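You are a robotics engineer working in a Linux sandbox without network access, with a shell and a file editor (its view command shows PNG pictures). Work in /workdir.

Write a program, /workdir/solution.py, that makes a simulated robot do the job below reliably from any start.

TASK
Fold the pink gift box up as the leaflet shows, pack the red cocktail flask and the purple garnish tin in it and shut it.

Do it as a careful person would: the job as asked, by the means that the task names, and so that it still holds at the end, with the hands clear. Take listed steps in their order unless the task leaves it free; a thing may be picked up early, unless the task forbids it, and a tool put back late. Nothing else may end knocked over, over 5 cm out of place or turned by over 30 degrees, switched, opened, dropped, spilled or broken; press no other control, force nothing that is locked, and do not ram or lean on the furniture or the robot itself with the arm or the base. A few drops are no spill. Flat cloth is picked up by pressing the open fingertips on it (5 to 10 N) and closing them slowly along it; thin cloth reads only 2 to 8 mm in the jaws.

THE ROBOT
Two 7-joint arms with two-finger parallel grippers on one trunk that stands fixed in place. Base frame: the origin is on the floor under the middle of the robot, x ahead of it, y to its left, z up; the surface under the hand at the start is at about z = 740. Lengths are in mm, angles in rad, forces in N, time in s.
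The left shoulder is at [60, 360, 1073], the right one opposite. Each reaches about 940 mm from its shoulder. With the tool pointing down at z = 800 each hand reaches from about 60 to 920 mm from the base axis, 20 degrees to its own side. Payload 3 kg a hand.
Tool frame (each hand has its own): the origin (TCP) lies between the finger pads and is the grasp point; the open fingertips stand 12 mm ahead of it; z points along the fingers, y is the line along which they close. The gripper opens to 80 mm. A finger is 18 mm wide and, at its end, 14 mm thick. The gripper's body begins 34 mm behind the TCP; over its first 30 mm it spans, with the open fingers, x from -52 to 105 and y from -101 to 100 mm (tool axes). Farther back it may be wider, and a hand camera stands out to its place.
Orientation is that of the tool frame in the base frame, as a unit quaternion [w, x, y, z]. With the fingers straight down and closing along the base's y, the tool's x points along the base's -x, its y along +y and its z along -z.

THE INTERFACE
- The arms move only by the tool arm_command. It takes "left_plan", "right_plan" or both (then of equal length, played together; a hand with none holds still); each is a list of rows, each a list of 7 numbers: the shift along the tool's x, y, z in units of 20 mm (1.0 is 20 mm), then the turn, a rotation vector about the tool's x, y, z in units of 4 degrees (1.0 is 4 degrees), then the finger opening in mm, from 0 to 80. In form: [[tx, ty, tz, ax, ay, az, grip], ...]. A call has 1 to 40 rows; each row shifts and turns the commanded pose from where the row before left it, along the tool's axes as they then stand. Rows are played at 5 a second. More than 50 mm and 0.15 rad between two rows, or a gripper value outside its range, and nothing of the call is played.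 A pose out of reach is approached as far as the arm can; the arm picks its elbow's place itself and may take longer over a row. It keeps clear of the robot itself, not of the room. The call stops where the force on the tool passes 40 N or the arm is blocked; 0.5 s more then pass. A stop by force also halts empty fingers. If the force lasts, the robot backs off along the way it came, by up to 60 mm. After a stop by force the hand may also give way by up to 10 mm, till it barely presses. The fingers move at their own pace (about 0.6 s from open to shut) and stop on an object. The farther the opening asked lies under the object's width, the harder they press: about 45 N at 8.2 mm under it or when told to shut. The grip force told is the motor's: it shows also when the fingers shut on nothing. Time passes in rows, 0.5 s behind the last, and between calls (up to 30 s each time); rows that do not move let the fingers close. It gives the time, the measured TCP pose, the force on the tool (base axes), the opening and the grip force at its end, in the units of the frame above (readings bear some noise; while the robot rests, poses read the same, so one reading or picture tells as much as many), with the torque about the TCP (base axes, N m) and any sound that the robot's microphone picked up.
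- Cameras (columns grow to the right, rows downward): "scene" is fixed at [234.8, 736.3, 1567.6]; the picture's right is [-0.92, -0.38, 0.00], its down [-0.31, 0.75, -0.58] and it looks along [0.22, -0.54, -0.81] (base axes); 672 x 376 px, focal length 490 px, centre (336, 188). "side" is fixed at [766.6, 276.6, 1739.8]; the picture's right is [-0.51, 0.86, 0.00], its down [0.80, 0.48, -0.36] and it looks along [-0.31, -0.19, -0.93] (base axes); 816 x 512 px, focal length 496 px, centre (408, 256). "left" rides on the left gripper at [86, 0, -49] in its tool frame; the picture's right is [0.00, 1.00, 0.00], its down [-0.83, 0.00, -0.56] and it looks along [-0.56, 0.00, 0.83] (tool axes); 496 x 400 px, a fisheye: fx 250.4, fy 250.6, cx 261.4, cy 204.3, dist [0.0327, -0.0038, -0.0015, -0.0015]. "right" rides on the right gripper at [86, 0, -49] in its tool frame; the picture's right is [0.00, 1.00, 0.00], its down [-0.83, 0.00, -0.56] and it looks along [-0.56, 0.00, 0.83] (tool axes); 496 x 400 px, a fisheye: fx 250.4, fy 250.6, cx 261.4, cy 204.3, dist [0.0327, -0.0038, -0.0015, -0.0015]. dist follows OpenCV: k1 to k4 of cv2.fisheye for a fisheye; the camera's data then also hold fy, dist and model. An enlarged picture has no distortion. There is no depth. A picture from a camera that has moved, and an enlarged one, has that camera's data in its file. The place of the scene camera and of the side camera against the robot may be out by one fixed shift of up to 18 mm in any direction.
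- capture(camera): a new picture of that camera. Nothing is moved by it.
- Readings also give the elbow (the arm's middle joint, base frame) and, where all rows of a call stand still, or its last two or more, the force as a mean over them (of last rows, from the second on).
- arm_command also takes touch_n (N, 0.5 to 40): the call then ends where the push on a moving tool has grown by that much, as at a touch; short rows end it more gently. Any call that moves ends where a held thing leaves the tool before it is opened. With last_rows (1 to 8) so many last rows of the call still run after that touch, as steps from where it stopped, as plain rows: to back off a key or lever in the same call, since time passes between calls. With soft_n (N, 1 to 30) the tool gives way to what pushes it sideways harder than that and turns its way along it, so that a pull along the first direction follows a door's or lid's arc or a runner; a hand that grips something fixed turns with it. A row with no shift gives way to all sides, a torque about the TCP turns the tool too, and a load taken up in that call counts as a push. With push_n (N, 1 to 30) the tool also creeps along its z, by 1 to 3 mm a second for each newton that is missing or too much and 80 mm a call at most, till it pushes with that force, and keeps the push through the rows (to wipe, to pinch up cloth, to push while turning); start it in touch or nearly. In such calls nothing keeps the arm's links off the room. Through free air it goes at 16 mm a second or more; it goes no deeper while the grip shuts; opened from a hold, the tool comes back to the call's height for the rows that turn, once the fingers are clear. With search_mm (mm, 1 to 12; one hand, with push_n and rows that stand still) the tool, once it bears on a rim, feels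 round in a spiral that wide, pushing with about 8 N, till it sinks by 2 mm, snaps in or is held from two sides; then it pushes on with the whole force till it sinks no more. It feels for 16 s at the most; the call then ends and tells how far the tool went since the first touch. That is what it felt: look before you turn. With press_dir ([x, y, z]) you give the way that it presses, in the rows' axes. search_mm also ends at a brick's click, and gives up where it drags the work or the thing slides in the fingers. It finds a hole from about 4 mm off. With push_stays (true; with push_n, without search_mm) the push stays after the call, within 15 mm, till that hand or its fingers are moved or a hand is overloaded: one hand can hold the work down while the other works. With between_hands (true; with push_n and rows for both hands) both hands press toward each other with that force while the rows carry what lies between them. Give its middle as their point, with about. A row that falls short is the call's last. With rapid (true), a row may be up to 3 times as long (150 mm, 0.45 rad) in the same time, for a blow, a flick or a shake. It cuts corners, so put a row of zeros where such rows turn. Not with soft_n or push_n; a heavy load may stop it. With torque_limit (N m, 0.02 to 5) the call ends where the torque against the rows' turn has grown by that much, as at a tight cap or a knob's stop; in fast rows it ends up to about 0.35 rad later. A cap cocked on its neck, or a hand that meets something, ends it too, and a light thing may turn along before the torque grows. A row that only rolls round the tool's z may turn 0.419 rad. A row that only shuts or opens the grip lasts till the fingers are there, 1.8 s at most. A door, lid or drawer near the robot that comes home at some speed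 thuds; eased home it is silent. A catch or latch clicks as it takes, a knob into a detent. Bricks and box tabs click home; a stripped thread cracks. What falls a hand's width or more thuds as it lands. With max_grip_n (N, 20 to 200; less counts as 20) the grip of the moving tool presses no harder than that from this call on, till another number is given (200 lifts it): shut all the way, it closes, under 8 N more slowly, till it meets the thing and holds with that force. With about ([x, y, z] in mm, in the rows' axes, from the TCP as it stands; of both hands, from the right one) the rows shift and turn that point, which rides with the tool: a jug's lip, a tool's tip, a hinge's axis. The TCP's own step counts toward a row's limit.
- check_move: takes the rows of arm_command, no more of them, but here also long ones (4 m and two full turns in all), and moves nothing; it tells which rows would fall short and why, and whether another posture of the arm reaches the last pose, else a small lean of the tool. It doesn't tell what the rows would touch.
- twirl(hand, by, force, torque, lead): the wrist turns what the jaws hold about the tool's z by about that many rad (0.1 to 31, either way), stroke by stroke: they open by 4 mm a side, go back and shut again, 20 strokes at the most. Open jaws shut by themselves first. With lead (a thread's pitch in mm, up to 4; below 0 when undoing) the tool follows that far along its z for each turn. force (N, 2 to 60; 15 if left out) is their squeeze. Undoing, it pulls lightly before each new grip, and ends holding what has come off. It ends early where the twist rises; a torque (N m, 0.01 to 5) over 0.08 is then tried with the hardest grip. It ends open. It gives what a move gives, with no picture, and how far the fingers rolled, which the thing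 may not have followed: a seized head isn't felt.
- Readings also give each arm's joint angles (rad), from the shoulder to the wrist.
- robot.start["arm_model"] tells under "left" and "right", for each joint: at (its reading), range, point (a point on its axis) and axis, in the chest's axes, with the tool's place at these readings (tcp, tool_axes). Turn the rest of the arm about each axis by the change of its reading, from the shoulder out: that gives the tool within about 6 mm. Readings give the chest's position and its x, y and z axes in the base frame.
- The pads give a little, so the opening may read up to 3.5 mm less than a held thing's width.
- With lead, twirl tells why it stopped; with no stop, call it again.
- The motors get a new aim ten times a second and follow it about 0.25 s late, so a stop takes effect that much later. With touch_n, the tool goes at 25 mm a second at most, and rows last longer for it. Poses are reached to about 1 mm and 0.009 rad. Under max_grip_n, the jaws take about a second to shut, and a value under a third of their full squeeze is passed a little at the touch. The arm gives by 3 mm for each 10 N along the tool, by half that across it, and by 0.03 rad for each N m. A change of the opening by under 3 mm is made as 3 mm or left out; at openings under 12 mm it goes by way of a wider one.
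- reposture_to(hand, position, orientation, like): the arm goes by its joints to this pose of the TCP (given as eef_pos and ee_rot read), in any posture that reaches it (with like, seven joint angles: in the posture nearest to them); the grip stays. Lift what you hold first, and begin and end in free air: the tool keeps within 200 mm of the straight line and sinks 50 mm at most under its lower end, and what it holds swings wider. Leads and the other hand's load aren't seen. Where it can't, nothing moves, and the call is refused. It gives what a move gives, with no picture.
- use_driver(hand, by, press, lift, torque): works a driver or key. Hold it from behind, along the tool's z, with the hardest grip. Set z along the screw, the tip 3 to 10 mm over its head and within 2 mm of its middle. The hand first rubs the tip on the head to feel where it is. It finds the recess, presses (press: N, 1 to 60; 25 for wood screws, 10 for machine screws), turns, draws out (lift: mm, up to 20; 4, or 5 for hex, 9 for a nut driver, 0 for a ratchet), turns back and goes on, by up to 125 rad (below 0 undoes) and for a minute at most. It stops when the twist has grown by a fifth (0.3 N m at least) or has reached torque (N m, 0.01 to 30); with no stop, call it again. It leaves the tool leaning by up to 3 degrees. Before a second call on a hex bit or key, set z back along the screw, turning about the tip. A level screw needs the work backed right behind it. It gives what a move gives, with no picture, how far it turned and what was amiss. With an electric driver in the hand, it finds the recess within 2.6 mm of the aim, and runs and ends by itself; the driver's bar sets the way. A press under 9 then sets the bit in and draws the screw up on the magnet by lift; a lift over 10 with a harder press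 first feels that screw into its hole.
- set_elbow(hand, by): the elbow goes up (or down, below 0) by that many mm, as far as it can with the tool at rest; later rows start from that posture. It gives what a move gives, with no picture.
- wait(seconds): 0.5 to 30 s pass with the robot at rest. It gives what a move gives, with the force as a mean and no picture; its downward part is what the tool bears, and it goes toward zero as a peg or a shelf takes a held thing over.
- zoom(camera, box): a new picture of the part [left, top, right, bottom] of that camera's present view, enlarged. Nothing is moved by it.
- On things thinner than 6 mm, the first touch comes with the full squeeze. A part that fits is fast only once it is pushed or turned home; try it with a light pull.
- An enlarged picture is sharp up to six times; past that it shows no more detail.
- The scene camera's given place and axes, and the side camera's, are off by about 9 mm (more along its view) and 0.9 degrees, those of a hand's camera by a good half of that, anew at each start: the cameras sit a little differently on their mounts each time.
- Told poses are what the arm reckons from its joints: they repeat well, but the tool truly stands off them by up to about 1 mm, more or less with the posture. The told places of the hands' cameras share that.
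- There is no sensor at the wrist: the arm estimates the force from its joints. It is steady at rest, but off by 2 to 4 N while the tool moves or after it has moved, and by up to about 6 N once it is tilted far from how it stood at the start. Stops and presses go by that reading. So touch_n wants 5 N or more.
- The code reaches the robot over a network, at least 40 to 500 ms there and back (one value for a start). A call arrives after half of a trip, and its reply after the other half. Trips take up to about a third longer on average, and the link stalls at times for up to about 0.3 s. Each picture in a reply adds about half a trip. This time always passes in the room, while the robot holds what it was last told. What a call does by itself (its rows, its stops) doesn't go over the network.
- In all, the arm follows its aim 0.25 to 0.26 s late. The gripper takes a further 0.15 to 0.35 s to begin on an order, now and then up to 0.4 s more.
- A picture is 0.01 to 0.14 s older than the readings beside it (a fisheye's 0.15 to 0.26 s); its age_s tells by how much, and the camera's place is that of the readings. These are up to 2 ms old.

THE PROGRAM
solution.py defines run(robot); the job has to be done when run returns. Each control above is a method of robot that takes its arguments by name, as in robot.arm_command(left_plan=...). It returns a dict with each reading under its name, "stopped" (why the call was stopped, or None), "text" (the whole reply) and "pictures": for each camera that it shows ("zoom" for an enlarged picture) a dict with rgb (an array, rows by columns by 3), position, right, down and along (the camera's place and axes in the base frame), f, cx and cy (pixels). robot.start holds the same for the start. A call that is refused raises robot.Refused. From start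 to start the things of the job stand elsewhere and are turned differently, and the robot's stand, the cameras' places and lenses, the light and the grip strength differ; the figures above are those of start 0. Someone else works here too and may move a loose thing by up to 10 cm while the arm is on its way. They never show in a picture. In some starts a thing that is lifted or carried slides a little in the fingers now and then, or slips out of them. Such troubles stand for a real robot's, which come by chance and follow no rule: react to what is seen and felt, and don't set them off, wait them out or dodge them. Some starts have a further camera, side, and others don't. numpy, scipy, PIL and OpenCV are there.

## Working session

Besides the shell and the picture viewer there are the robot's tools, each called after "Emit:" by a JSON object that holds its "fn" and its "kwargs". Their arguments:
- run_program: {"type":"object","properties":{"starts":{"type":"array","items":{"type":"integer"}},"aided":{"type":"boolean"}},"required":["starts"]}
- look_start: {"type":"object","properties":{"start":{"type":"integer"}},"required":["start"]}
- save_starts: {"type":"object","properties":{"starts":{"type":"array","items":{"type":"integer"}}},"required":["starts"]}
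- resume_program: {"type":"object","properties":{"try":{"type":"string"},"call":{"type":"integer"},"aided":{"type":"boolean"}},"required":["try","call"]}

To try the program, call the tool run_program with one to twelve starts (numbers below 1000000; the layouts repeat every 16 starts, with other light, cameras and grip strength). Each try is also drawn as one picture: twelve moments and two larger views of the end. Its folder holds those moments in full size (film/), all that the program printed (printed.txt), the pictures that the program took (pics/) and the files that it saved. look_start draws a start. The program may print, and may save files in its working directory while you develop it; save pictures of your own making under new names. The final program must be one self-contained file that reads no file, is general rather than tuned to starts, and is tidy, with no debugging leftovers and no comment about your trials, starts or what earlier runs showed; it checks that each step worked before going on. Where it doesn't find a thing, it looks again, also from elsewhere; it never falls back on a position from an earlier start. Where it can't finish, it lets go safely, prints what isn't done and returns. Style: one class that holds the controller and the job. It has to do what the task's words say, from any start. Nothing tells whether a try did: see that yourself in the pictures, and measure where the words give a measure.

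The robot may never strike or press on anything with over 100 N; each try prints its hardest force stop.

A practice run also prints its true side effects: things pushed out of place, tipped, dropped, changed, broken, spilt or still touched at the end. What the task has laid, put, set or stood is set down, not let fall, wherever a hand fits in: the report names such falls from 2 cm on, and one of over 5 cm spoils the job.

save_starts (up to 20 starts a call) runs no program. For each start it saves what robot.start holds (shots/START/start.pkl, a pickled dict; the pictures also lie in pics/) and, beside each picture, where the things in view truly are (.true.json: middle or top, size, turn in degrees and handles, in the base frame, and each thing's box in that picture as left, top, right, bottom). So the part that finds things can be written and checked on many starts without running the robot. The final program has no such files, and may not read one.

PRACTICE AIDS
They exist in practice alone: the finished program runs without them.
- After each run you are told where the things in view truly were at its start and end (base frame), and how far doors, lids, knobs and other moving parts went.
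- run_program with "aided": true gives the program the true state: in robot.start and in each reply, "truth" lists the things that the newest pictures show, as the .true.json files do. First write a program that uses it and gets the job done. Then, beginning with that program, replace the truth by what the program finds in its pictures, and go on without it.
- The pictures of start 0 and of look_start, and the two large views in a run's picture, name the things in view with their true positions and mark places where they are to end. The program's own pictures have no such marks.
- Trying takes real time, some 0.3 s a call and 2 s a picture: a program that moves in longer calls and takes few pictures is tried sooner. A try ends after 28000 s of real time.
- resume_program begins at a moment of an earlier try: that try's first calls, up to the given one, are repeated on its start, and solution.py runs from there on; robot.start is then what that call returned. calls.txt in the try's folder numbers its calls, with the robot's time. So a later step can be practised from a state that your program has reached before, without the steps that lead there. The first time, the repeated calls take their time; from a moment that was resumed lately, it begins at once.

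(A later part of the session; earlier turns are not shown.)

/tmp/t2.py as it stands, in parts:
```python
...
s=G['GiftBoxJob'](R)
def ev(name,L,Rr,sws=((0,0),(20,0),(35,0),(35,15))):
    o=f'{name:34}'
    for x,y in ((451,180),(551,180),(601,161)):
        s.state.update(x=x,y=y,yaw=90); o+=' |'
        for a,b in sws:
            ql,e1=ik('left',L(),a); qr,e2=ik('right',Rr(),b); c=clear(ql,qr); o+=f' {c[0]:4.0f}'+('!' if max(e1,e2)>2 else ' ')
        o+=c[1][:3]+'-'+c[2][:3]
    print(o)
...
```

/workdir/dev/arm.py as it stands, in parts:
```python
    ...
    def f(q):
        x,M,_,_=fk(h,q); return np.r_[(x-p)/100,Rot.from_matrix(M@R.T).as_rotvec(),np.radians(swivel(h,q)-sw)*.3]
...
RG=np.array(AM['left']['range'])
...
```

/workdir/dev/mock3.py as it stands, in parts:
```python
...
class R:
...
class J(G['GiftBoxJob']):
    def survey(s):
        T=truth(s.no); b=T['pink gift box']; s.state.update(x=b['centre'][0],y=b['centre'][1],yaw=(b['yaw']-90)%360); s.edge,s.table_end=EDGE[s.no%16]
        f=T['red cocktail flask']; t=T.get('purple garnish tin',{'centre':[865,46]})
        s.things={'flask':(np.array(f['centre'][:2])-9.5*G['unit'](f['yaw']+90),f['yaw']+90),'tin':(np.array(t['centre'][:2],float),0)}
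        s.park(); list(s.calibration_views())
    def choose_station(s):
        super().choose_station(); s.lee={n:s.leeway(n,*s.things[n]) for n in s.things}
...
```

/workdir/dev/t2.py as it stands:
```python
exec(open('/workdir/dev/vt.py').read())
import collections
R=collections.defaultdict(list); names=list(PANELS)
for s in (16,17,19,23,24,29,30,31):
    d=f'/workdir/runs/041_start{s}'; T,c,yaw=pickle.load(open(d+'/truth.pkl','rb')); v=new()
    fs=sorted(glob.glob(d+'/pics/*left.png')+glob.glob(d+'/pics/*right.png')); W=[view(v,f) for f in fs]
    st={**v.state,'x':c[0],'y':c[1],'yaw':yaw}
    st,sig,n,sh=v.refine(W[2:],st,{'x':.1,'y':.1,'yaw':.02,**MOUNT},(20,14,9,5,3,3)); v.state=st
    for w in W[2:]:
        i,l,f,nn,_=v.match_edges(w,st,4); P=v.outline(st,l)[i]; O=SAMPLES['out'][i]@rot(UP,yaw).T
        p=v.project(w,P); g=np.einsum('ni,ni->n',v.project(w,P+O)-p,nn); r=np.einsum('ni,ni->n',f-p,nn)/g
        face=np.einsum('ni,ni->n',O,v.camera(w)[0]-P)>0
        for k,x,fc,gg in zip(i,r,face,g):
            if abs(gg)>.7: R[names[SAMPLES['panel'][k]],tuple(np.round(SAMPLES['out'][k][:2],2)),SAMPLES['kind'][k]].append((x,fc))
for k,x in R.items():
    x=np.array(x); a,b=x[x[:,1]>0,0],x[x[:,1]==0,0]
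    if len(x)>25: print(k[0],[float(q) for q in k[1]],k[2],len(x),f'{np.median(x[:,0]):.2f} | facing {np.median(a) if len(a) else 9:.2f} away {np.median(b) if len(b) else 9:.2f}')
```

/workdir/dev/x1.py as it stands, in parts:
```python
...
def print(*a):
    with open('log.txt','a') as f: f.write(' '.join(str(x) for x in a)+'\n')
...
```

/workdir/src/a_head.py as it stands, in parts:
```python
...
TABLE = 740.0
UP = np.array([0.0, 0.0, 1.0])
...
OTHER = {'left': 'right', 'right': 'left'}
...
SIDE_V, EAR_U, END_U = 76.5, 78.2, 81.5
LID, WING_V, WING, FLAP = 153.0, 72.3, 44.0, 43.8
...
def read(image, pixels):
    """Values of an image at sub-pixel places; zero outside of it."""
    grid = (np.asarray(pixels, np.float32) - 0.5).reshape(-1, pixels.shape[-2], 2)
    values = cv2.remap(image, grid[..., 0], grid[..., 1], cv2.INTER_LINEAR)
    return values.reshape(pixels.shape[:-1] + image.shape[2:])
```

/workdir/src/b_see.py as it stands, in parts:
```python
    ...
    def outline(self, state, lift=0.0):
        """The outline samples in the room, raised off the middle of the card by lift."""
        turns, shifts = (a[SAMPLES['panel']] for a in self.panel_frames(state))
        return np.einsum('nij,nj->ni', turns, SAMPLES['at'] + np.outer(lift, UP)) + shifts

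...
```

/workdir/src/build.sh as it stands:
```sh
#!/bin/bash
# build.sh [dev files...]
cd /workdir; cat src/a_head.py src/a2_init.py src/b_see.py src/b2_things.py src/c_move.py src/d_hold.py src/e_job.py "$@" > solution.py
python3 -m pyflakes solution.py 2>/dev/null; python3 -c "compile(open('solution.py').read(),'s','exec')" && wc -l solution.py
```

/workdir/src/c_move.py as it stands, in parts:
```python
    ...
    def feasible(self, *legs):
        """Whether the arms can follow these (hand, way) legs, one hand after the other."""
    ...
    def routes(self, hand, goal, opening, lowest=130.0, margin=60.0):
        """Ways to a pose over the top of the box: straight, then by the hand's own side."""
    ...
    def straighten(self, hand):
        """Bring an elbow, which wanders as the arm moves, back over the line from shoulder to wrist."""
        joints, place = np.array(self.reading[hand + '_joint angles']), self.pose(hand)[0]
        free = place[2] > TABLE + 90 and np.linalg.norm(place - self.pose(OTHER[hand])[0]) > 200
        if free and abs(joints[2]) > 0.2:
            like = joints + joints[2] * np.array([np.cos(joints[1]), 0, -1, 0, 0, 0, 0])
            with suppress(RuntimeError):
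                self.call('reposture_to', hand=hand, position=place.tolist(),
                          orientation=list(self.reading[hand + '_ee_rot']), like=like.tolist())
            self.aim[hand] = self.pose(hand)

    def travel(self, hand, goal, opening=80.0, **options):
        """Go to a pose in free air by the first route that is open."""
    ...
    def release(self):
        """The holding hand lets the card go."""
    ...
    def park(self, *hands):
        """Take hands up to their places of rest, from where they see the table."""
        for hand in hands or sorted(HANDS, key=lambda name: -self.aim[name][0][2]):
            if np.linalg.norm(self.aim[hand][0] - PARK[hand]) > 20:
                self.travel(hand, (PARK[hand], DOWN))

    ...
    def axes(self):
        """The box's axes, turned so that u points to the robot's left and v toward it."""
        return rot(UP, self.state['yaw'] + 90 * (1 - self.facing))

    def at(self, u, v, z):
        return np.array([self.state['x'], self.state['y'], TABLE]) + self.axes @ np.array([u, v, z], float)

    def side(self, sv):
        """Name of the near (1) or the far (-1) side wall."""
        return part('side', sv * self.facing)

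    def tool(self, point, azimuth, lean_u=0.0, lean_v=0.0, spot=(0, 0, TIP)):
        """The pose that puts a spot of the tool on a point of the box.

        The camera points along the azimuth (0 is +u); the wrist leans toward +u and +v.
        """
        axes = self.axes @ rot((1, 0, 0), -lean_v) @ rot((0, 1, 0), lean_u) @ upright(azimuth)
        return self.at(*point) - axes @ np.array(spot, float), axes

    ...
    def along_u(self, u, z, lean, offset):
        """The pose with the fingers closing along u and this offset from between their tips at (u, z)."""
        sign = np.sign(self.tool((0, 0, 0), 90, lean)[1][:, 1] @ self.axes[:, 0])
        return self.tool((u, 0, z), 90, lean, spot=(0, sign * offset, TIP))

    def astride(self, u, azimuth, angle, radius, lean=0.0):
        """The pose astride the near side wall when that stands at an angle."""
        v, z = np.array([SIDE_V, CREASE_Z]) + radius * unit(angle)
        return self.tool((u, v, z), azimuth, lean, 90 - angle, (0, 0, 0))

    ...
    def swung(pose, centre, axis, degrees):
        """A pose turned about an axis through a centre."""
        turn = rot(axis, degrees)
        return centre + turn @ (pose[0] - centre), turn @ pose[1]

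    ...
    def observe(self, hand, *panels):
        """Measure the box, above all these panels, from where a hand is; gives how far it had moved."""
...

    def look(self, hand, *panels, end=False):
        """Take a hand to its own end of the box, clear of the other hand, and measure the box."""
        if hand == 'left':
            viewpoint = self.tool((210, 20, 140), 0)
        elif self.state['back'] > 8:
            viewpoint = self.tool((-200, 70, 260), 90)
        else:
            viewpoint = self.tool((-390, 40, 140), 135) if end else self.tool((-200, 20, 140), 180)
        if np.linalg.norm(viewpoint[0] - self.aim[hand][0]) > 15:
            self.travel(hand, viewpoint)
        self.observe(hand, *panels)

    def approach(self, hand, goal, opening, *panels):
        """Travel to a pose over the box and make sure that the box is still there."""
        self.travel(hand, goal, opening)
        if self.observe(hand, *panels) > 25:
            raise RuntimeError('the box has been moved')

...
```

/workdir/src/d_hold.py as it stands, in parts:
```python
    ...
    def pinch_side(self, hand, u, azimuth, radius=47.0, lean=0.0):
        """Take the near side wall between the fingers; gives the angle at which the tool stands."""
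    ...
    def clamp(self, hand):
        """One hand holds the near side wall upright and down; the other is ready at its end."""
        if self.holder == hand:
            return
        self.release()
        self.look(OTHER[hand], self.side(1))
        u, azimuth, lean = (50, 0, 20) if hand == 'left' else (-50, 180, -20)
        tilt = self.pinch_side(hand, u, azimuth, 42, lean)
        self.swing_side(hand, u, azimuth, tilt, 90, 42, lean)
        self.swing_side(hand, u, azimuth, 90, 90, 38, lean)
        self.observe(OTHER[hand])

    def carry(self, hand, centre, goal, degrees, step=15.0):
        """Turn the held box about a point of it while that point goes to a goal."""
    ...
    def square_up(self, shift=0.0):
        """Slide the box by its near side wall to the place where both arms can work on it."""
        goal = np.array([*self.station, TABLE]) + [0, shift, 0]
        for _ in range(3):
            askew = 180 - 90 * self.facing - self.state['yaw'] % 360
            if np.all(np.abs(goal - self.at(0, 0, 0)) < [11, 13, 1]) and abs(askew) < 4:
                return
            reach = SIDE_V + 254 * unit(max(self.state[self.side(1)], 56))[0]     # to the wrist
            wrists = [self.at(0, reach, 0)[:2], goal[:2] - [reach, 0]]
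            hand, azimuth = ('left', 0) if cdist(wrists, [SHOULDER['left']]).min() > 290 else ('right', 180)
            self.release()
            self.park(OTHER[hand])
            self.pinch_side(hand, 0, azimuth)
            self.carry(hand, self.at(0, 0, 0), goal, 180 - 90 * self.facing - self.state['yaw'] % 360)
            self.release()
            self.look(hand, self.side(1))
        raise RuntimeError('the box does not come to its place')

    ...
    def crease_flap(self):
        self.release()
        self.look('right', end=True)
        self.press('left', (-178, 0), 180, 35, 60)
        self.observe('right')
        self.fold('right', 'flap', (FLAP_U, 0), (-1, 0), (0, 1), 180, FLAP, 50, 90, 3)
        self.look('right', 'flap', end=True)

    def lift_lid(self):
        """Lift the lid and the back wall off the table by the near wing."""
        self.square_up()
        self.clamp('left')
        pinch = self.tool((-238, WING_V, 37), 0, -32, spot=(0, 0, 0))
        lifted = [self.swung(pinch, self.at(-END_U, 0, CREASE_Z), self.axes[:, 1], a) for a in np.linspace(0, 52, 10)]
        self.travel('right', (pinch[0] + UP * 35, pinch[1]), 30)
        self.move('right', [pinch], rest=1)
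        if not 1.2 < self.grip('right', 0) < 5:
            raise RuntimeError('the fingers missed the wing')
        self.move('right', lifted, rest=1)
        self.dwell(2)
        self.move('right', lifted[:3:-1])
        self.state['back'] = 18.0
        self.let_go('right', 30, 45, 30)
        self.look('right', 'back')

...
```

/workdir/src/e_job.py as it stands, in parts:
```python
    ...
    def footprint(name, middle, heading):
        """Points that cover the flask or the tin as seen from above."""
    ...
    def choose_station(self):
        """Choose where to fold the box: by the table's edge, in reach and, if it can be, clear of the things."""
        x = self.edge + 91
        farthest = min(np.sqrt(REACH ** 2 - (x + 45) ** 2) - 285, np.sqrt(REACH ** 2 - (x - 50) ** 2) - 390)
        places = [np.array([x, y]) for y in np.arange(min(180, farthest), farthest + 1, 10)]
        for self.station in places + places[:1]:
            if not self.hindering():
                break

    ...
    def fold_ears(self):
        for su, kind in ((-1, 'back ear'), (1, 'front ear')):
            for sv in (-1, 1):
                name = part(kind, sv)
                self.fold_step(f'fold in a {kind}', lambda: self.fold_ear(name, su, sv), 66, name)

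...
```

```bash
cd /workdir && cat > /tmp/t3.py <<'E'
exec(open('/tmp/t2.py').read().split("if __name__")[0])
print(RG.T.round(2))
def lid(u,z,az,lean,a):
    return lambda:s.swung(s.tool((u,72.3,z),az,lean,spot=(0,0,0)),s.at(-81.5,0,1.5),s.axes[:,1],a)
C=lambda u,l:(lambda:s.astride(u,0,90,38,l))
sw=((0,0),(20,0),(20,15))
ev('old az0',C(50,20),lid(-222,34,0,-25,55),sw)
ev('180 -22 55',C(50,20),lid(-222,34,180,-22,55),sw)
ev('180 -22 u-255 45',C(50,20),lid(-255,36,180,-22,45),sw)
ev('180 -25 u-255 48',C(50,20),lid(-255,36,180,-25,48),sw)
ev('180 -25 u-255 48 L30',C(55,30),lid(-255,36,180,-25,48),sw)
ev('180 -25 u-255 52 L30',C(55,30),lid(-255,36,180,-25,52),sw)
ev('180 -25 u-255 52 Lfront',lambda:s.along_u(78,36,25,0),lid(-255,36,180,-25,52),sw)
E
python3 /tmp/t3.py; grep -n "lift\|raise the back\|back wall" runs/042_start4/log.txt runs/042_start10/log.txt | head -20; sed -n '/lift the lid/,/pack the flask/p' runs/042_start4/log.txt
```

```text
[[-2.86 -1.73 -2.86  0.1  -2.86 -0.58 -3.65]
 [ 2.86  1.73  2.86  3.04  2.86  3.12  2.08]]
old az0                            |  -54   -41   -41 mot-l6 |  -44    28    29 mot-l6 |  -35!   36!   38 mot-l6
180 -22 55                         |  -64   -51   -51 mot-l6 |  -52    21    21 mot-l6 |  -43    31    31 mot-l6
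180 -22 u-255 45                   |   19    27    27 mot-l6 |   23    85    85 mot-l6 |   32    94    94 mot-l6
180 -25 u-255 48                   |   12    23    23 mot-l6 |   17    81    81 mot-l6 |   28    90    90 mot-l6
180 -25 u-255 48 L30               |   62    71    71 mot-l6 |   56    63    63 mot-l6 |   59    69    69 mot-l6
180 -25 u-255 52 L30               |   36    50    50 mot-l6 |   30    41    41 mot-l6 |   33    48    48 mot-l6
180 -25 u-255 52 Lfront            |   49    53    53 mot-l6 |   37    60    60 mot-l6 |   38    65    65 mot-l6
runs/042_start4/log.txt:102:== #373 lift the lid
runs/042_start4/log.txt:108:[657] #413 lift_lid r n221 0.92 (600,163,90) e[-1.9  1.4  0.1] ba18/19
runs/042_start4/log.txt:109:== #413 raise the back wall
runs/042_start10/log.txt:122:Stopped: could not crease a wing. Not done: the back wall and the lid, packing, shutting the box.
== #373 lift the lid
[612] #379 pinch_side l n185 0.96 (617,149,92) e[1.8 0.8 0.2] s+87/89
[623] #389 square_up l n71 0.96 (600,161,90) e[-1.3  0.5 -0.2] s+89/89
[627] #392 clamp r n164 0.99 (600,163,90) e[-1.7  2.2  0.1] s+90
[629] #395 pinch_side l n123 0.84 (600,162,90) e[-1.1  1.1  0.1] s+93/89
[634] #400 clamp r n161 0.99 (598,163,90) e[-1.9  2.1  0.3] 
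[657] #413 lift_lid r n221 0.92 (600,163,90) e[-1.9  1.4  0.1] ba18/19
== #413 raise the back wall
[683] #422 raise_back r n215 0.92 (600,162,90) e[-2.1  1.1  0. ] ba40/40
== #422 pack the flask
```

```bash
cd /workdir && python3 - <<'E'
p='src/d_hold.py'; s=open(p).read()
s=s.replace("pinch = self.tool((-238, WING_V, 37), 0, -32, spot=(0, 0, 0))","pinch = self.tool((-248, WING_V, 36), 180, -24, spot=(0, 0, 0))")
s=s.replace("(50, 0, 20) if hand == 'left'","(56, 0, 30) if hand == 'left'")
open(p,'w').write(s)
p='src/e_job.py'; s=open(p).read()
s=s.replace("for su, kind in ((-1, 'back ear'), (1, 'front ear')):","for su, kind in ((1, 'front ear'), (-1, 'back ear')):")
open(p,'w').write(s)
E
src/build.sh && (python3 dev/mock3.py 0 1 10 & python3 dev/mock3.py 12 4 13 > /tmp/o2; wait; cat /tmp/o2)
```

```text
1455 solution.py
lift the lid: the right hand finds no way
The box is folded, packed and shut.
START 0 {'flask': 82, 'tin': -75} calls 440 time 757 [451. 180.] reposture (27, 15)
  calibration_views                              83 hand-hand      sw[0, 3] short 0 lim 0.0 r7
  raise_near_side/fold                           13 hand-hand      sw[5, -6] short 0 lim 0.24 r4
  raise_far_side/fold                            17 motor-l6       sw[0, 12] short 0 lim 0.22 l4
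  set_sides/fold                                 15 hand-hand      sw[1, 15] short 0 lim 0.22 l4
  fold_ear                                       -5 motor-l6       sw[-10, 10] short 0 lim 0.0 l4
  raise_front                                     2 hand-hand      sw[0, 9] short 0 lim 0.14 l4
  roll_front/squeeze                             -1 motor-l7       sw[-5, 9] short 0 lim 0.24 l4
  crease_wing/fold                               13 hand-hand      sw[25, 0] short 0 lim 0.25 r4
  lift_lid                                      -75 l6-hand        sw[0, -10] short 0 lim 0.23 r4
  stand_clear/release/rise                      -11 motor-hand     sw[0, 1] short 0 lim 0.41 l4
  pack/pick/travel                               26 motor-hand     sw[0, 1] short 0 lim 0.0 r7
  shut_lid/lower_lid                             33 motor-hand     sw[-3, -6] short 0 lim 0.0 r7
lift the lid: the right hand finds no way
The box is folded, packed and shut.
START 1 {'flask': -65, 'tin': 126} calls 433 time 751 [501. 180.] reposture (21, 8)
  raise_near_side/fold                           13 hand-hand      sw[4, 8] short 0 lim 0.22 l4
  raise_far_side/fold                            12 motor-l6       sw[-1, 13] short 0 lim 0.33 l4
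  set_sides/fold                                 15 motor-l6       sw[-1, 14] short 0 lim 0.38 l4
  fold_ear                                       -3 motor-l6       sw[-9, 10] short 0 lim 0.12 l4
  raise_front                                     2 hand-hand      sw[0, 8] short 0 lim 0.29 l4
  roll_front/squeeze                              3 motor-l7       sw[-6, 8] short 0 lim 0.38 l4
  crease_wing/fold                               13 hand-hand      sw[24, 1] short 0 lim 0.38 r4
  lift_lid                                      -70 l6-hand        sw[2, -10] short 0 lim 0.37 r4
  stand_clear/release/rise                      -13 motor-hand     sw[0, -2] short 0 lim 0.41 l4
  pack/pick/travel                               43 motor-hand     sw[0, -5] short 0 lim 0.01 r7
  shut_lid/lower_lid                             35 motor-hand     sw[1, -4] short 0 lim 0.0 r7
lift the lid: the right hand finds no way
The box is folded, packed and shut.
START 10 {'flask': 54, 'tin': 199} calls 410 time 723 [551. 180.] reposture (20, 4)
  raise_near_side/fold                           13 hand-hand      sw[-3, 3] short 0 lim 0.4 l4
  raise_far_side/fold                             8 motor-l6       sw[-3, 11] short 0 lim 0.23 l4
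  set_sides/fold                                  8 motor-l6       sw[-3, 15] short 0 lim 0.54 l4
  fold_ear                                       -1 motor-l6       sw[-9, 10] short 0 lim 0.27 l4
  raise_front                                     2 hand-hand      sw[-5, 8] short 0 lim 0.43 l4
  roll_front/squeeze                              7 motor-l7       sw[-6, 8] short 0 lim 0.54 l4
  crease_wing/fold                               13 hand-hand      sw[20, 0] short 0 lim 0.44 l4
  lift_lid                                      -79 strap-l6       sw[3, -4] short 0 lim 0.52 r4
  stand_clear/release/rise                      -14 motor-l7       sw[0, -2] short 0 lim 0.41 l4
lift the lid: the right hand finds no way
The box is folded, packed and shut.
START 12 {'flask': 257, 'tin': 89} calls 419 time 743 [451. 180.] reposture (27, 15)
  raise_near_side/fold                           13 hand-hand      sw[0, 3] short 0 lim 0.33 l4
  set_sides/fold                                 15 hand-hand      sw[2, 15] short 0 lim 0.22 l4
  fold_ear                                       -4 motor-l6       sw[-9, 10] short 0 lim 0.0 l4
  raise_front                                     2 hand-hand      sw[0, 9] short 0 lim 0.14 l4
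  roll_front/squeeze                             -1 motor-l7       sw[-5, 9] short 0 lim 0.24 l4
  crease_wing/fold                               13 hand-hand      sw[25, 0] short 0 lim 0.25 r4
  lift_lid                                      -75 l6-hand        sw[0, -10] short 0 lim 0.23 r4
  stand_clear/release/rise                      -11 motor-hand     sw[0, 1] short 0 lim 0.41 l4
  pack/pick/travel                               43 motor-hand     sw[0, 1] short 0 lim 0.0 r7
  shut_lid/lower_lid                             33 motor-hand     sw[-3, -6] short 0 lim 0.0 r7
lift the lid: the right hand finds no way
The box is folded, packed and shut.
START 4 {'flask': 115, 'tin': 154} calls 406 time 719 [601.   160.99] reposture (16, 7)
  raise_near_side/fold                           13 hand-hand      sw[-4, 4] short 0 lim 0.4 l4
  raise_far_side/fold                            12 motor-l6       sw[-1, 12] short 0 lim 0.37 l5
  set_sides/fold                                 14 motor-l6       sw[-1, 12] short 0 lim 0.45 r2
  fold_ear                                        9 motor-l7       sw[-4, 7] short 0 lim 0.44 l4
  raise_front                                     2 hand-hand      sw[-4, 5] short 0 lim 0.59 l4
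  roll_front/squeeze                              6 motor-l7       sw[-10, 5] short 0 lim 0.71 l4
  crease_wing/fold                               13 hand-hand      sw[15, -4] short 0 lim 0.45 l4
  lift_lid                                      -81 strap-l6       sw[3, -2] short 0 lim 0.65 r4
  stand_clear/release/rise                      -15 motor-l7       sw[1, -2] short 0 lim 0.41 l4
raise the back wall: the right hand finds no way
Stopped: the right hand finds no way. Not done: the back wall and the lid, packing, shutting the box.
The hands stay where they are: the right hand finds no way
START 13 {'flask': 39, 'tin': 192} calls 321 time 562 [451. 210.] reposture (19, 82)
  calibration_views                              82 hand-hand      sw[2, -4] short 0 lim 0.0 r7
  raise_near_side/fold                           14 hand-hand      sw[-3, 21] short 0 lim 0.0 r7
  raise_far_side/fold                            16 motor-l6       sw[2, 11] short 0 lim 0.07 r7
  set_sides/fold                                 15 hand-hand      sw[2, 14] short 0 lim 0.24 l4
  fold_ear                                      -28 motor-l6       sw[-10, 11] short 0 lim 0.0 l4
  raise_front                                     2 hand-hand      sw[2, 8] short 0 lim 0.13 l4
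  roll_front/squeeze                             -0 motor-l7       sw[-3, 8] short 0 lim 0.24 l4
  crease_wing/fold/prise/travel                  12 motor-hand     sw[5, -1] short 0 lim 0.29 r4
  lift_lid                                      -80 l6-hand        sw[6, -11] short 0 lim 0.28 r4
  raise_back/travel/straighten                   -8 strap-hand     sw[6, 0] short 0 lim 9 
  stand_clear/let_go                            -55 motor-hand     sw[1, 0] short 0 lim 0.55 l4
```

```bash
cd /workdir && python3 - <<'E'
p='src/d_hold.py'; s=open(p).read()
s=s.replace("""FLAP, 50, 90, 3)
        self.look""","""FLAP, 50, 90, 3)
        self.release()
        self.look""")
open(p,'w').write(s)
E
src/build.sh && (python3 dev/mock3.py 0 10 5 9 & python3 dev/mock3.py 13 14 3 7 > /tmp/o2; wait; cat /tmp/o2) | grep -v "raise_near_side/fold\|raise_front  \|crease_wing/fold  "
```

```text
1456 solution.py
lift the lid: the right hand finds no way
The box is folded, packed and shut.
START 0 {'flask': 82, 'tin': -75} calls 447 time 765 [451. 180.] reposture (28, 14)
  calibration_views                              83 hand-hand      sw[0, 3] short 0 lim 0.0 r7
  raise_far_side/fold                            17 motor-l6       sw[0, 12] short 0 lim 0.22 l4
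  set_sides/fold                                 15 hand-hand      sw[1, 15] short 0 lim 0.22 l4
  fold_ear                                       -5 motor-l6       sw[-10, 10] short 0 lim 0.0 l4
  roll_front/squeeze                             -1 motor-l7       sw[-5, 9] short 0 lim 0.24 l4
  pack/pick/travel                               25 motor-hand     sw[0, 1] short 0 lim 0.0 r7
  shut_lid/lower_lid                             33 motor-hand     sw[-3, -6] short 0 lim 0.0 r7
lift the lid: the right hand finds no way
The box is folded, packed and shut.
START 10 {'flask': 54, 'tin': 199} calls 417 time 731 [551. 180.] reposture (21, 4)
  raise_far_side/fold                             8 motor-l6       sw[-3, 11] short 0 lim 0.23 l4
  set_sides/fold                                  8 motor-l6       sw[-3, 15] short 0 lim 0.54 l4
  fold_ear                                       -1 motor-l6       sw[-9, 10] short 0 lim 0.27 l4
  roll_front/squeeze                              7 motor-l7       sw[-6, 8] short 0 lim 0.54 l4
  lift_lid                                        9 strap-l6       sw[-10, -6] short 0 lim 0.27 l4
  shut_lid/lower_lid                             39 motor-hand     sw[1, -2] short 0 lim 0.0 r7
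raise the far side: the box cannot be taken there
lift the lid: the right hand finds no way
The box is folded, packed and shut.
START 5 {'flask': 129, 'tin': 155} calls 428 time 749 [551. 180.] reposture (21, 174)
  raise_far_side/square_up/park/travel          145 motor-cam      sw[-2, 2] short 0 lim 0.0 l6
  stand_clear/park/travel/straighten            151 l6-hand        sw[-27, 2] short 0 lim 0.0 l1
  raise_far_side/fold                             8 motor-l6       sw[-3, 9] short 0 lim 0.19 l4
  set_sides/fold                                  8 motor-l6       sw[-3, 13] short 0 lim 0.54 l4
  fold_ear                                       -1 motor-l6       sw[-9, 8] short 0 lim 0.27 l4
  roll_front/squeeze                              7 motor-l7       sw[-6, 8] short 0 lim 0.54 l4
  lift_lid                                        9 strap-l6       sw[-10, -6] short 0 lim 0.27 l4
  shut_lid/lower_lid                             39 motor-hand     sw[1, -2] short 0 lim 0.01 r7
raise the far side: the box cannot be taken there
lift the lid: the right hand finds no way
The box is folded, packed and shut.
START 9 {'flask': 82, 'tin': 117} calls 431 time 753 [551. 180.] reposture (24, 190)
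  raise_far_side/square_up/park/travel          138 motor-cam      sw[0, 5] short 10 lim 0.0 l6
  stand_clear/park/travel                       130 motor-hand     sw[-47, 5] short 10 lim 0.0 l6
  raise_far_side/fold                             8 motor-l6       sw[-3, 11] short 0 lim 0.22 l5
  set_sides/fold                                  8 motor-l6       sw[-3, 15] short 0 lim 0.54 l4
  fold_ear                                       -1 motor-l6       sw[-9, 10] short 0 lim 0.27 l4
  roll_front/squeeze                              7 motor-l7       sw[-6, 8] short 0 lim 0.54 l4
  lift_lid                                        9 strap-l6       sw[-10, -6] short 0 lim 0.27 l4
lift the lid: the right hand finds no way
The box is folded, packed and shut.
START 13 {'flask': 39, 'tin': 192} calls 426 time 751 [451. 210.] reposture (27, 82)
  calibration_views                              82 hand-hand      sw[2, -4] short 0 lim 0.0 r7
  raise_far_side/fold                            16 motor-l6       sw[2, 11] short 0 lim 0.07 r7
  set_sides/fold                                 15 hand-hand      sw[2, 14] short 0 lim 0.24 l4
  fold_ear                                      -28 motor-l6       sw[-10, 11] short 0 lim 0.0 l4
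  roll_front/squeeze                             -0 motor-l7       sw[-3, 8] short 0 lim 0.24 l4
  crease_wing/fold/prise/travel                  12 motor-hand     sw[5, -1] short 0 lim 0.29 r4
  pack/pick/travel                               16 motor-hand     sw[-1, -11] short 0 lim 0.0 r7
  shut_lid/lower_lid                             34 motor-hand     sw[-1, -6] short 0 lim 0.0 r7
raise the far side: the box cannot be taken there
lift the lid: the right hand finds no way
The box is folded, packed and shut.
START 14 {'flask': 132, 'tin': 288} calls 431 time 756 [551. 180.] reposture (24, 189)
  raise_far_side/square_up/park/travel          134 motor-cam      sw[1, 5] short 9 lim 0.0 l6
  stand_clear/park/travel                       140 motor-hand     sw[-46, 5] short 9 lim 0.0 l6
  raise_far_side/fold                             8 motor-l6       sw[-3, 11] short 0 lim 0.13 l5
  set_sides/fold                                  8 motor-l6       sw[-3, 15] short 0 lim 0.54 l4
  fold_ear                                       -1 motor-l6       sw[-9, 10] short 0 lim 0.27 l4
  roll_front/squeeze                              7 motor-l7       sw[-6, 8] short 0 lim 0.54 l4
  lift_lid                                        9 strap-l6       sw[-10, -6] short 0 lim 0.27 l4
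lift the lid: the right hand finds no way
pack the tin: the tin is out of reach
pack the tin: the tin is out of reach
pack the tin: the tin is out of reach
pack the tin: the tin is out of reach
Stopped: could not pack the tin. Not done: packing, shutting the box.
START 3 {'flask': -95, 'tin': 161} calls 623 time 762 [551. 180.] reposture (22, 5)
  calibration_views                             144 motor-hand     sw[0, 27] short 0 lim 0.0 r7
  raise_far_side/fold                             8 motor-l6       sw[-3, 9] short 0 lim 0.23 l4
  set_sides/fold                                  8 motor-l6       sw[-3, 13] short 0 lim 0.54 l4
  fold_ear                                        2 motor-l7       sw[-6, 16] short 0 lim 0.26 l4
  roll_front/squeeze                              7 motor-l7       sw[-6, 8] short 0 lim 0.53 l4
  lift_lid                                        9 strap-l6       sw[-11, -6] short 0 lim 0.26 l4
make room: there is no room for the flask
make room: there is no room for the flask
make room: there is no room for the flask
make room: there is no room for the flask
Stopped: could not make room. Not done: finding the things, the sides, the ears, the front wall, the back wall and the lid, packing, shutting the box.
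START 7 {'flask': 17, 'tin': -24} calls 49 time 48 [601.   160.99] reposture (1, 2)
```

```bash
cd /workdir && python3 dev/mock3.py -v 10 | grep -v "^  [a-z]"; python3 dev/mock3.py -v 9 | grep -v "^  [a-z]" | head
```

```text
   check look (np.float64(-41.20767305419649), 'motor', 'l6') 0 (np.float64(0.6), 'r4')
   check look (np.float64(-41.20767305419649), 'motor', 'l6') 0 (np.float64(0.6), 'r4')
   check look (np.float64(-41.20652169096899), 'motor', 'l6') 0 (np.float64(0.56), 'r4')
   check look (np.float64(-41.20652169096899), 'motor', 'l6') 0 (np.float64(0.56), 'r4')
lift the lid: the right hand finds no way
   put flask [542. 200. 764.]
   put tin [551. 140. 764.]
The box is folded, packed and shut.
START 10 {'flask': 54, 'tin': 199} calls 417 time 731 [551. 180.] reposture [3, 0, 0, 1, 1, 2, 0, 1, 1, 0, 1, 1, 0, 4, 2, 2, 0, 2, 1, 2, 0]
   check square_up (999, '', '') 11 (np.float64(0.0), 'l6')
raise the far side: the box cannot be taken there
   check look (np.float64(-41.207673057400385), 'motor', 'l6') 0 (np.float64(0.6), 'r4')
   check look (np.float64(-41.207673057400385), 'motor', 'l6') 0 (np.float64(0.6), 'r4')
   check look (np.float64(-41.20652158378517), 'motor', 'l6') 0 (np.float64(0.56), 'r4')
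   check look (np.float64(-41.20652158378517), 'motor', 'l6') 0 (np.float64(0.56), 'r4')
lift the lid: the right hand finds no way
   put flask [560. 200. 764.]
   put tin [551. 140. 764.]
The box is folded, packed and shut.
```

```bash
cd /workdir && python3 - <<'E'
p='src/c_move.py'; s=open(p).read()
old=s[s.index("    def look(self, hand, *panels, end=False):"):s.index("    def approach(self")]
new='''    def viewpoint(self, hand, end=False):
        """The pose at a hand's own end of the box from which it sees the work."""
        if hand == 'left':
            return self.tool((210, 20, 140), 0)
        if self.state['back'] > 8:
            return self.tool((-200, 70, 260), 90)
        return self.tool((-390, 40, 140), 135) if end else self.tool((-200, 20, 140), 180)

    def look(self, hand, *panels, end=False):
        """Take a hand to its viewpoint, the other one out of its way, and measure the box."""
        viewpoint, other = self.viewpoint(hand, end), OTHER[hand]
        if other != self.holder and np.linalg.norm(viewpoint[0] - self.aim[other][0]) < 150:
            self.travel(other, self.viewpoint(other))
        if np.linalg.norm(viewpoint[0] - self.aim[hand][0]) > 15:
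            self.travel(hand, viewpoint)
        self.observe(hand, *panels)

'''
s=s.replace(old,new)
s=s.replace("like = joints + joints[2] * np.array(","like = joints + np.clip(joints[2], -0.4, 0.4) * np.array(")
open(p,'w').write(s)
p='src/d_hold.py'; s=open(p).read()
old=s[s.index("            reach = SIDE_V + 254"):s.index("            self.release()\n            self.look(hand, self.side(1))")]
new='''            self.release()
            angle = max(self.state[self.side(1)], 56)
            for hand, azimuth in [('left', 0), ('right', 180)][::1 if angle > 66 else -1]:
                self.park(OTHER[hand])
                pinch = self.astride(0, azimuth, angle, 47)
                place, axes = self.swung(pinch, self.at(0, 0, 0), UP, askew())
                if self.feasible((hand, next(self.routes(hand, pinch, 34)) + [(place + goal - self.at(0, 0, 0), axes)])):
                    break
            self.pinch_side(hand, 0, azimuth)
            self.carry(hand, self.at(0, 0, 0), goal, askew())
'''
s=s.replace(old,new)
s=s.replace('''        goal = np.array([*self.station, TABLE]) + [0, shift, 0]
        for _ in range(3):
            askew = 180 - 90 * self.facing - self.state['yaw'] % 360
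            if np.all(np.abs(goal - self.at(0, 0, 0)) < [11, 13, 1]) and abs(askew) < 4:''','''        def askew():
            return 180 - 90 * self.facing - self.state['yaw'] % 360
        goal = np.array([*self.station, TABLE]) + [0, shift, 0]
        for _ in range(3):
            if np.all(np.abs(goal - self.at(0, 0, 0)) < [11, 13, 1]) and abs(askew()) < 4:''')
open(p,'w').write(s)
p='src/e_job.py'; s=open(p).read()
s=s.replace('''        places = [np.array([x, y]) for y in np.arange(min(180, farthest), farthest + 1, 10)]
''','''        roomy = 0.3 * x + 15        # farther left, the left forearm would be in the right hand's way
        places = [np.array([x, min(y, farthest)]) for y in roomy + np.arange(0, 31, 10)]
''')
open(p,'w').write(s)
E
src/build.sh && (python3 dev/mock3.py 0 10 5 9 & python3 dev/mock3.py 13 14 > /tmp/o2; wait; cat /tmp/o2) | grep -v "raise_near_side/fold\|raise_front  \|crease_wing/fold  "; python3 dev/mock3.py -v 3 | grep -v "^  [a-z]" | head -30
```

```text
1466 solution.py
The box is folded, packed and shut.
START 0 {'flask': 65, 'tin': -94} calls 435 time 754 [451.  150.3] reposture (24, 4)
  calibration_views                              83 hand-hand      sw[0, 3] short 0 lim 0.0 r7
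  set_sides/fold                                 15 hand-hand      sw[1, 15] short 0 lim 0.22 l4
  fold_ear                                       -3 motor-l6       sw[-10, 12] short 2 lim 0.0 l4
  roll_front/squeeze                              5 motor-l7       sw[-5, 9] short 0 lim 0.23 l4
  pack/pick/travel                               29 motor-hand     sw[-2, -4] short 0 lim 0.0 r7
  shut_lid/lower_lid                             33 motor-hand     sw[0, -8] short 0 lim 0.0 r7
The box is folded, packed and shut.
START 10 {'flask': 54, 'tin': 200} calls 411 time 730 [551.  180.3] reposture (21, 3)
  raise_far_side/fold                             8 motor-l6       sw[-3, 12] short 0 lim 0.4 l4
  set_sides/fold                                  8 motor-l6       sw[-3, 13] short 0 lim 0.54 l4
  fold_ear                                       -1 motor-l6       sw[-9, 8] short 0 lim 0.27 l4
  roll_front/squeeze                              7 motor-l7       sw[-6, 8] short 0 lim 0.54 l4
  shut_lid/lower_lid                             40 motor-hand     sw[5, -2] short 0 lim 0.0 r7
The box is folded, packed and shut.
START 5 {'flask': 129, 'tin': 155} calls 408 time 728 [551.  180.3] reposture (18, 3)
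  raise_far_side/fold                             8 motor-l6       sw[-3, 14] short 0 lim 0.4 l4
  set_sides/fold                                  8 motor-l6       sw[-3, 14] short 0 lim 0.54 l4
  fold_ear                                       -1 motor-l6       sw[-9, 9] short 0 lim 0.27 l4
  roll_front/squeeze                              7 motor-l7       sw[-6, 8] short 0 lim 0.54 l4
  shut_lid/lower_lid                             40 motor-hand     sw[5, -2] short 0 lim 0.01 r7
The box is folded, packed and shut.
START 9 {'flask': 82, 'tin': 117} calls 411 time 732 [551.  180.3] reposture (21, 3)
  raise_far_side/fold                             5 motor-l6       sw[-7, 12] short 0 lim 0.4 l4
  set_sides/fold                                 10 motor-l6       sw[-2, 13] short 0 lim 0.54 l4
  fold_ear                                        0 motor-l7       sw[-8, 8] short 0 lim 0.27 l4
  roll_front/squeeze                              7 motor-l7       sw[-6, 8] short 0 lim 0.54 l4
crease a wing: the right hand finds no way
crease a wing: the right hand finds no way
crease a wing: the right hand finds no way
crease a wing: the right hand finds no way
Stopped: could not crease a wing. Not done: the back wall and the lid, packing, shutting the box.
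START 13 {'flask': -13, 'tin': 163} calls 354 time 540 [451.  150.3] reposture (35, 5)
  calibration_views                              82 hand-hand      sw[2, -4] short 0 lim 0.0 r7
  raise_far_side/fold                            22 hand-hand      sw[55, 12] short 0 lim 0.0 l4
  set_sides/fold                                 15 hand-hand      sw[53, 15] short 0 lim 0.34 l4
  fold_ear                                       10 hand-hand      sw[73, 12] short 0 lim 0.12 l4
  roll_front/squeeze                             12 hand-hand      sw[13, 9] short 0 lim 0.02 l1
The box is folded, packed and shut.
START 14 {'flask': 132, 'tin': 288} calls 410 time 733 [551.  180.3] reposture (20, 3)
  raise_far_side/fold                             8 motor-l6       sw[-3, 12] short 0 lim 0.4 l4
  set_sides/fold                                  8 motor-l6       sw[-3, 13] short 0 lim 0.54 l4
  fold_ear                                       -1 motor-l6       sw[-9, 8] short 0 lim 0.27 l4
  roll_front/squeeze                              7 motor-l7       sw[-6, 8] short 0 lim 0.54 l4
   put flask [770. -85. 755.]
   check raise_near_side (np.float64(6.307817371077661), 'hand', 'hand') 43 (np.float64(0.09), 'r2')
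   put flask [558. 200. 764.]
   check pack (np.float64(44.74339069347725), 'l7', 'hand') 96 (np.float64(0.27), 'r2')
   check pack (np.float64(44.74339069347725), 'l7', 'hand') 96 (np.float64(0.27), 'r2')
   check pack (np.float64(44.74339069347725), 'l7', 'hand') 96 (np.float64(0.28), 'r2')
   check pack (np.float64(44.74339069347725), 'l7', 'hand') 96 (np.float64(0.27), 'r2')
   check pack (np.float64(44.74339069347725), 'l7', 'hand') 97 (np.float64(0.27), 'r2')
   check pack (np.float64(44.74339069347725), 'l7', 'hand') 97 (np.float64(0.27), 'r2')
   check pack (np.float64(44.74339069347725), 'l7', 'hand') 97 (np.float64(0.27), 'r2')
   check pack (np.float64(44.74339069347725), 'l7', 'hand') 97 (np.float64(0.27), 'r2')
   check pack (np.float64(44.74339069347725), 'l7', 'hand') 56 (np.float64(0.2), 'r2')
   check pack (np.float64(44.74339069347725), 'l7', 'hand') 57 (np.float64(0.2), 'r2')
   check pack (np.float64(44.74339069347725), 'l7', 'hand') 58 (np.float64(0.15), 'r7')
   check pack (np.float64(44.74339069347725), 'l7', 'hand') 61 (np.float64(0.27), 'r2')
   check pack (np.float64(44.74339069347725), 'l7', 'hand') 34 (np.float64(0.15), 'r2')
   check pack (np.float64(44.74339069347725), 'l7', 'hand') 36 (np.float64(0.16), 'r2')
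   check pack (np.float64(44.74339069347725), 'l7', 'hand') 37 (np.float64(0.09), 'r7')
   check pack (np.float64(44.74339069347725), 'l7', 'hand') 41 (np.float64(0.22), 'r2')
   check pack (np.float64(44.74339069347725), 'l7', 'hand') 19 (np.float64(0.0), 'r4')
   check pack (np.float64(44.74339069347725), 'l7', 'hand') 20 (np.float64(0.08), 'r4')
   check pack (np.float64(44.74339069347725), 'l7', 'hand') 22 (np.float64(0.0), 'r4')
   check pack (np.float64(44.74339069347725), 'l7', 'hand') 26 (np.float64(0.18), 'r2')
   check pack (np.float64(44.74339069347725), 'l7', 'hand') 20 (np.float64(0.0), 'r2')
   check pack (np.float64(44.74339069347725), 'l7', 'hand') 14 (np.float64(0.0), 'r4')
   check pack (np.float64(44.74339069347725), 'l7', 'hand') 26 (np.float64(0.0), 'r2')
   check pack (np.float64(44.74339069347725), 'l7', 'hand') 17 (np.float64(0.0), 'r4')
   check pick (999, '', '') 97 (np.float64(0.32), 'r2')
   check pick (999, '', '') 97 (np.float64(0.32), 'r2')
   check pick (999, '', '') 97 (np.float64(0.32), 'r2')
```

```bash
cd /workdir && grep -n "tin\|flask" runs/042_start3/log.txt | head; python3 dev/mock3.py -v 13 | head -24; cat > /tmp/t4.py <<'E'
import sys; sys.argv=['x']; exec(open('/workdir/dev/mock3.py').read().split("if __name__")[0])
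import matplotlib; matplotlib.use('Agg'); import matplotlib.pyplot as plt
fig,ax=plt.subplots(1,3,figsize=(18,7))
for a,st in zip(ax,(7,3,15)):
    r=R(st); j=J(r); j.no=st; j.survey(); j.choose_station()
    o=j.outline(j.state); a.plot(-o[:,1],o[:,0],'.',ms=2,c='pink')
    o=j.outline({**j.state,'x':j.station[0],'y':j.station[1],'yaw':90}); a.plot(-o[:,1],o[:,0],'.',ms=2,c='m')
    for n in j.things: f=j.footprint(n,*j.things[n]); a.plot(-f[:,1],f[:,0],'.',ms=3); print(st,n,j.things[n],j.lee[n])
    t=np.linspace(0,1.2,50)
    for rr in (765,785,850): a.plot(360-rr*np.sin(t),60+rr*np.cos(t),'k',lw=.5)
    a.plot([-400,-j.table_end,-j.table_end],[j.edge,j.edge,950],'b'); a.set_aspect(1); a.set_xlim(-400,450); a.set_ylim(400,950); a.grid()
plt.tight_layout(); plt.savefig('/tmp/lay.png',dpi=80)
E
python3 /tmp/t4.py
```

```text
2:[24] #18 flask (array([653. , -26.4]), 348) ([631.0, -22.0, 749.0], 167.0, 0)
3:[24] #18 tin (array([866.,  45.]), 180) ([865.0, 46.0, 748.0], 240.0, 0)
6:[33] #23 flask (array([633.4, -21.5]), 167) ([631.0, -22.0, 749.0], 167.0, 0)
7:[33] #24 tin None ([865.0, 46.0, 748.0], 240.0, 0)
8:[33] #26 tin None ([865.0, 46.0, 748.0], 240.0, 0)
9:[37] #29 tin (array([866.6,  43.2]), 333) ([865.0, 46.0, 748.0], 240.0, 0)
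10:[49] #39 flask (array([634. , -23.1]), 167) ([631.0, -22.0, 749.0], 167.0, 0)
11:[68] #53 flask (array([ 761.2, -107.7]), 167) ([758.0, -107.0, 749.0], 167.0, 0)
73:Stopped: could not roll the inner wall. Not done: the front wall, the back wall and the lid, packing, shutting the box.
   put flask [ 560. -240.  755.]
   check raise_far_side (np.float64(-37.50701970753535), 'hand', 'l6') 0 (np.float64(0.02), 'r7')
   check raise_far_side (999, '', '') 52 (np.float64(0.0), 'l4')
   check approach (999, '', '') 35 (np.float64(0.0), 'l1')
   check approach (999, '', '') 20 (np.float64(0.0), 'l7')
   check prise (np.float64(-27.402977061057342), 'strap', 'l6') 0 (np.float64(0.2), 'r4')
   check prise (np.float64(-27.402977061057342), 'strap', 'l6') 0 (np.float64(0.2), 'r4')
   check prise (np.float64(-24.228096644782397), 'strap', 'l6') 0 (np.float64(0.23), 'r4')
   check prise (np.float64(-24.228096644782397), 'strap', 'l6') 0 (np.float64(0.23), 'r4')
crease a wing: the right hand finds no way
   check prise (np.float64(-21.107787056436294), 'strap', 'l6') 0 (np.float64(0.2), 'r4')
   check prise (np.float64(-21.107787056436294), 'strap', 'l6') 0 (np.float64(0.2), 'r4')
   check prise (np.float64(-20.540914794161154), 'strap', 'l6') 0 (np.float64(0.23), 'r4')
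   check prise (np.float64(-20.540914794161154), 'strap', 'l6') 0 (np.float64(0.23), 'r4')
crease a wing: the right hand finds no way
   check prise (np.float64(-14.192996835643768), 'strap', 'l6') 0 (np.float64(0.2), 'r4')
   check prise (np.float64(-14.192996835643768), 'strap', 'l6') 0 (np.float64(0.2), 'r4')
   check prise (np.float64(-16.706853413973064), 'strap', 'l6') 0 (np.float64(0.23), 'r4')
   check prise (np.float64(-16.706853413973064), 'strap', 'l6') 0 (np.float64(0.23), 'r4')
crease a wing: the right hand finds no way
   check prise (np.float64(-9.500611461470655), 'strap', 'l6') 0 (np.float64(0.2), 'r4')
   check prise (np.float64(-9.500611461470655), 'strap', 'l6') 0 (np.float64(0.2), 'r4')
   check prise (np.float64(-13.508429424452018), 'strap', 'l6') 0 (np.float64(0.23), 'r4')
   check prise (np.float64(-13.508429424452018), 'strap', 'l6') 0 (np.float64(0.23), 'r4')Traceback (most recent call last):
  File "/tmp/t4.py", line 2, in <module>
    import matplotlib; matplotlib.use('Agg'); import matplotlib.pyplot as plt
    ^^^^^^^^^^^^^^^^^
ModuleNotFoundError: No module named 'matplotlib'
```

```bash
cd /workdir && cat > /tmp/t4.py <<'E'
import sys; sts=[int(a) for a in sys.argv[1:]]; sys.argv=['x']; exec(open('/workdir/dev/mock3.py').read().split("if __name__")[0])
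import cv2
ims=[]
for st in sts:
    r=R(st); j=J(r); j.no=st; j.survey(); j.choose_station(); im=np.full((600,900,3),255,np.uint8)
    def pl(P,c,rr=2):
        for x,y in np.array(P)[:,:2]: cv2.circle(im,(int(450-y),int(950-x)),rr,c,-1)
    pl(j.outline(j.state),(200,200,255)); pl(j.outline({**j.state,'x':j.station[0],'y':j.station[1],'yaw':90}),(255,0,255))
    for n in j.things: pl(j.footprint(n,*j.things[n]),(0,0,200) if n=='flask' else (200,0,0),3); print(st,n,j.things[n],j.lee[n])
    t=np.linspace(0,1.2,150)
    for rr in (765,785,850): pl(np.c_[60+rr*np.cos(t),-360+rr*np.sin(t)],(0,0,0),1)
    pl(np.c_[60+785*np.cos(t),360-785*np.sin(t)],(0,150,0),1)
    pl([(j.edge,y) for y in range(j.table_end,450,5)]+[(x,j.table_end) for x in range(j.edge,950,5)],(255,150,0),1); ims.append(im)
cv2.imwrite('/tmp/lay.png',cv2.resize(np.vstack([np.hstack(ims[i:i+2]) for i in range(0,len(ims),2)]),None,fx=.75,fy=.75,interpolation=cv2.INTER_AREA))
E
python3 /tmp/t4.py 7 3 15 13
```

```text
7 flask (array([779.25, -76.23]), 60.0) 16.835718168583576
7 tin (array([ 594., -173.]), 0) -24.10784912109375
3 flask (array([640.26, -24.14]), 167.0) -94.83217689632787
3 tin (array([865.,  46.]), 0) 161.1867922054665
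15 flask (array([ 834.03, -228.94]), 238.0) 139.83804243278132
15 tin (array([ 604., -243.]), 0) 45.89215087890625
13 flask (array([ 489.6 , -219.87]), 69.0) -13.259674072265627
13 tin (array([ 743., -183.]), 0) 162.9918540602425
```

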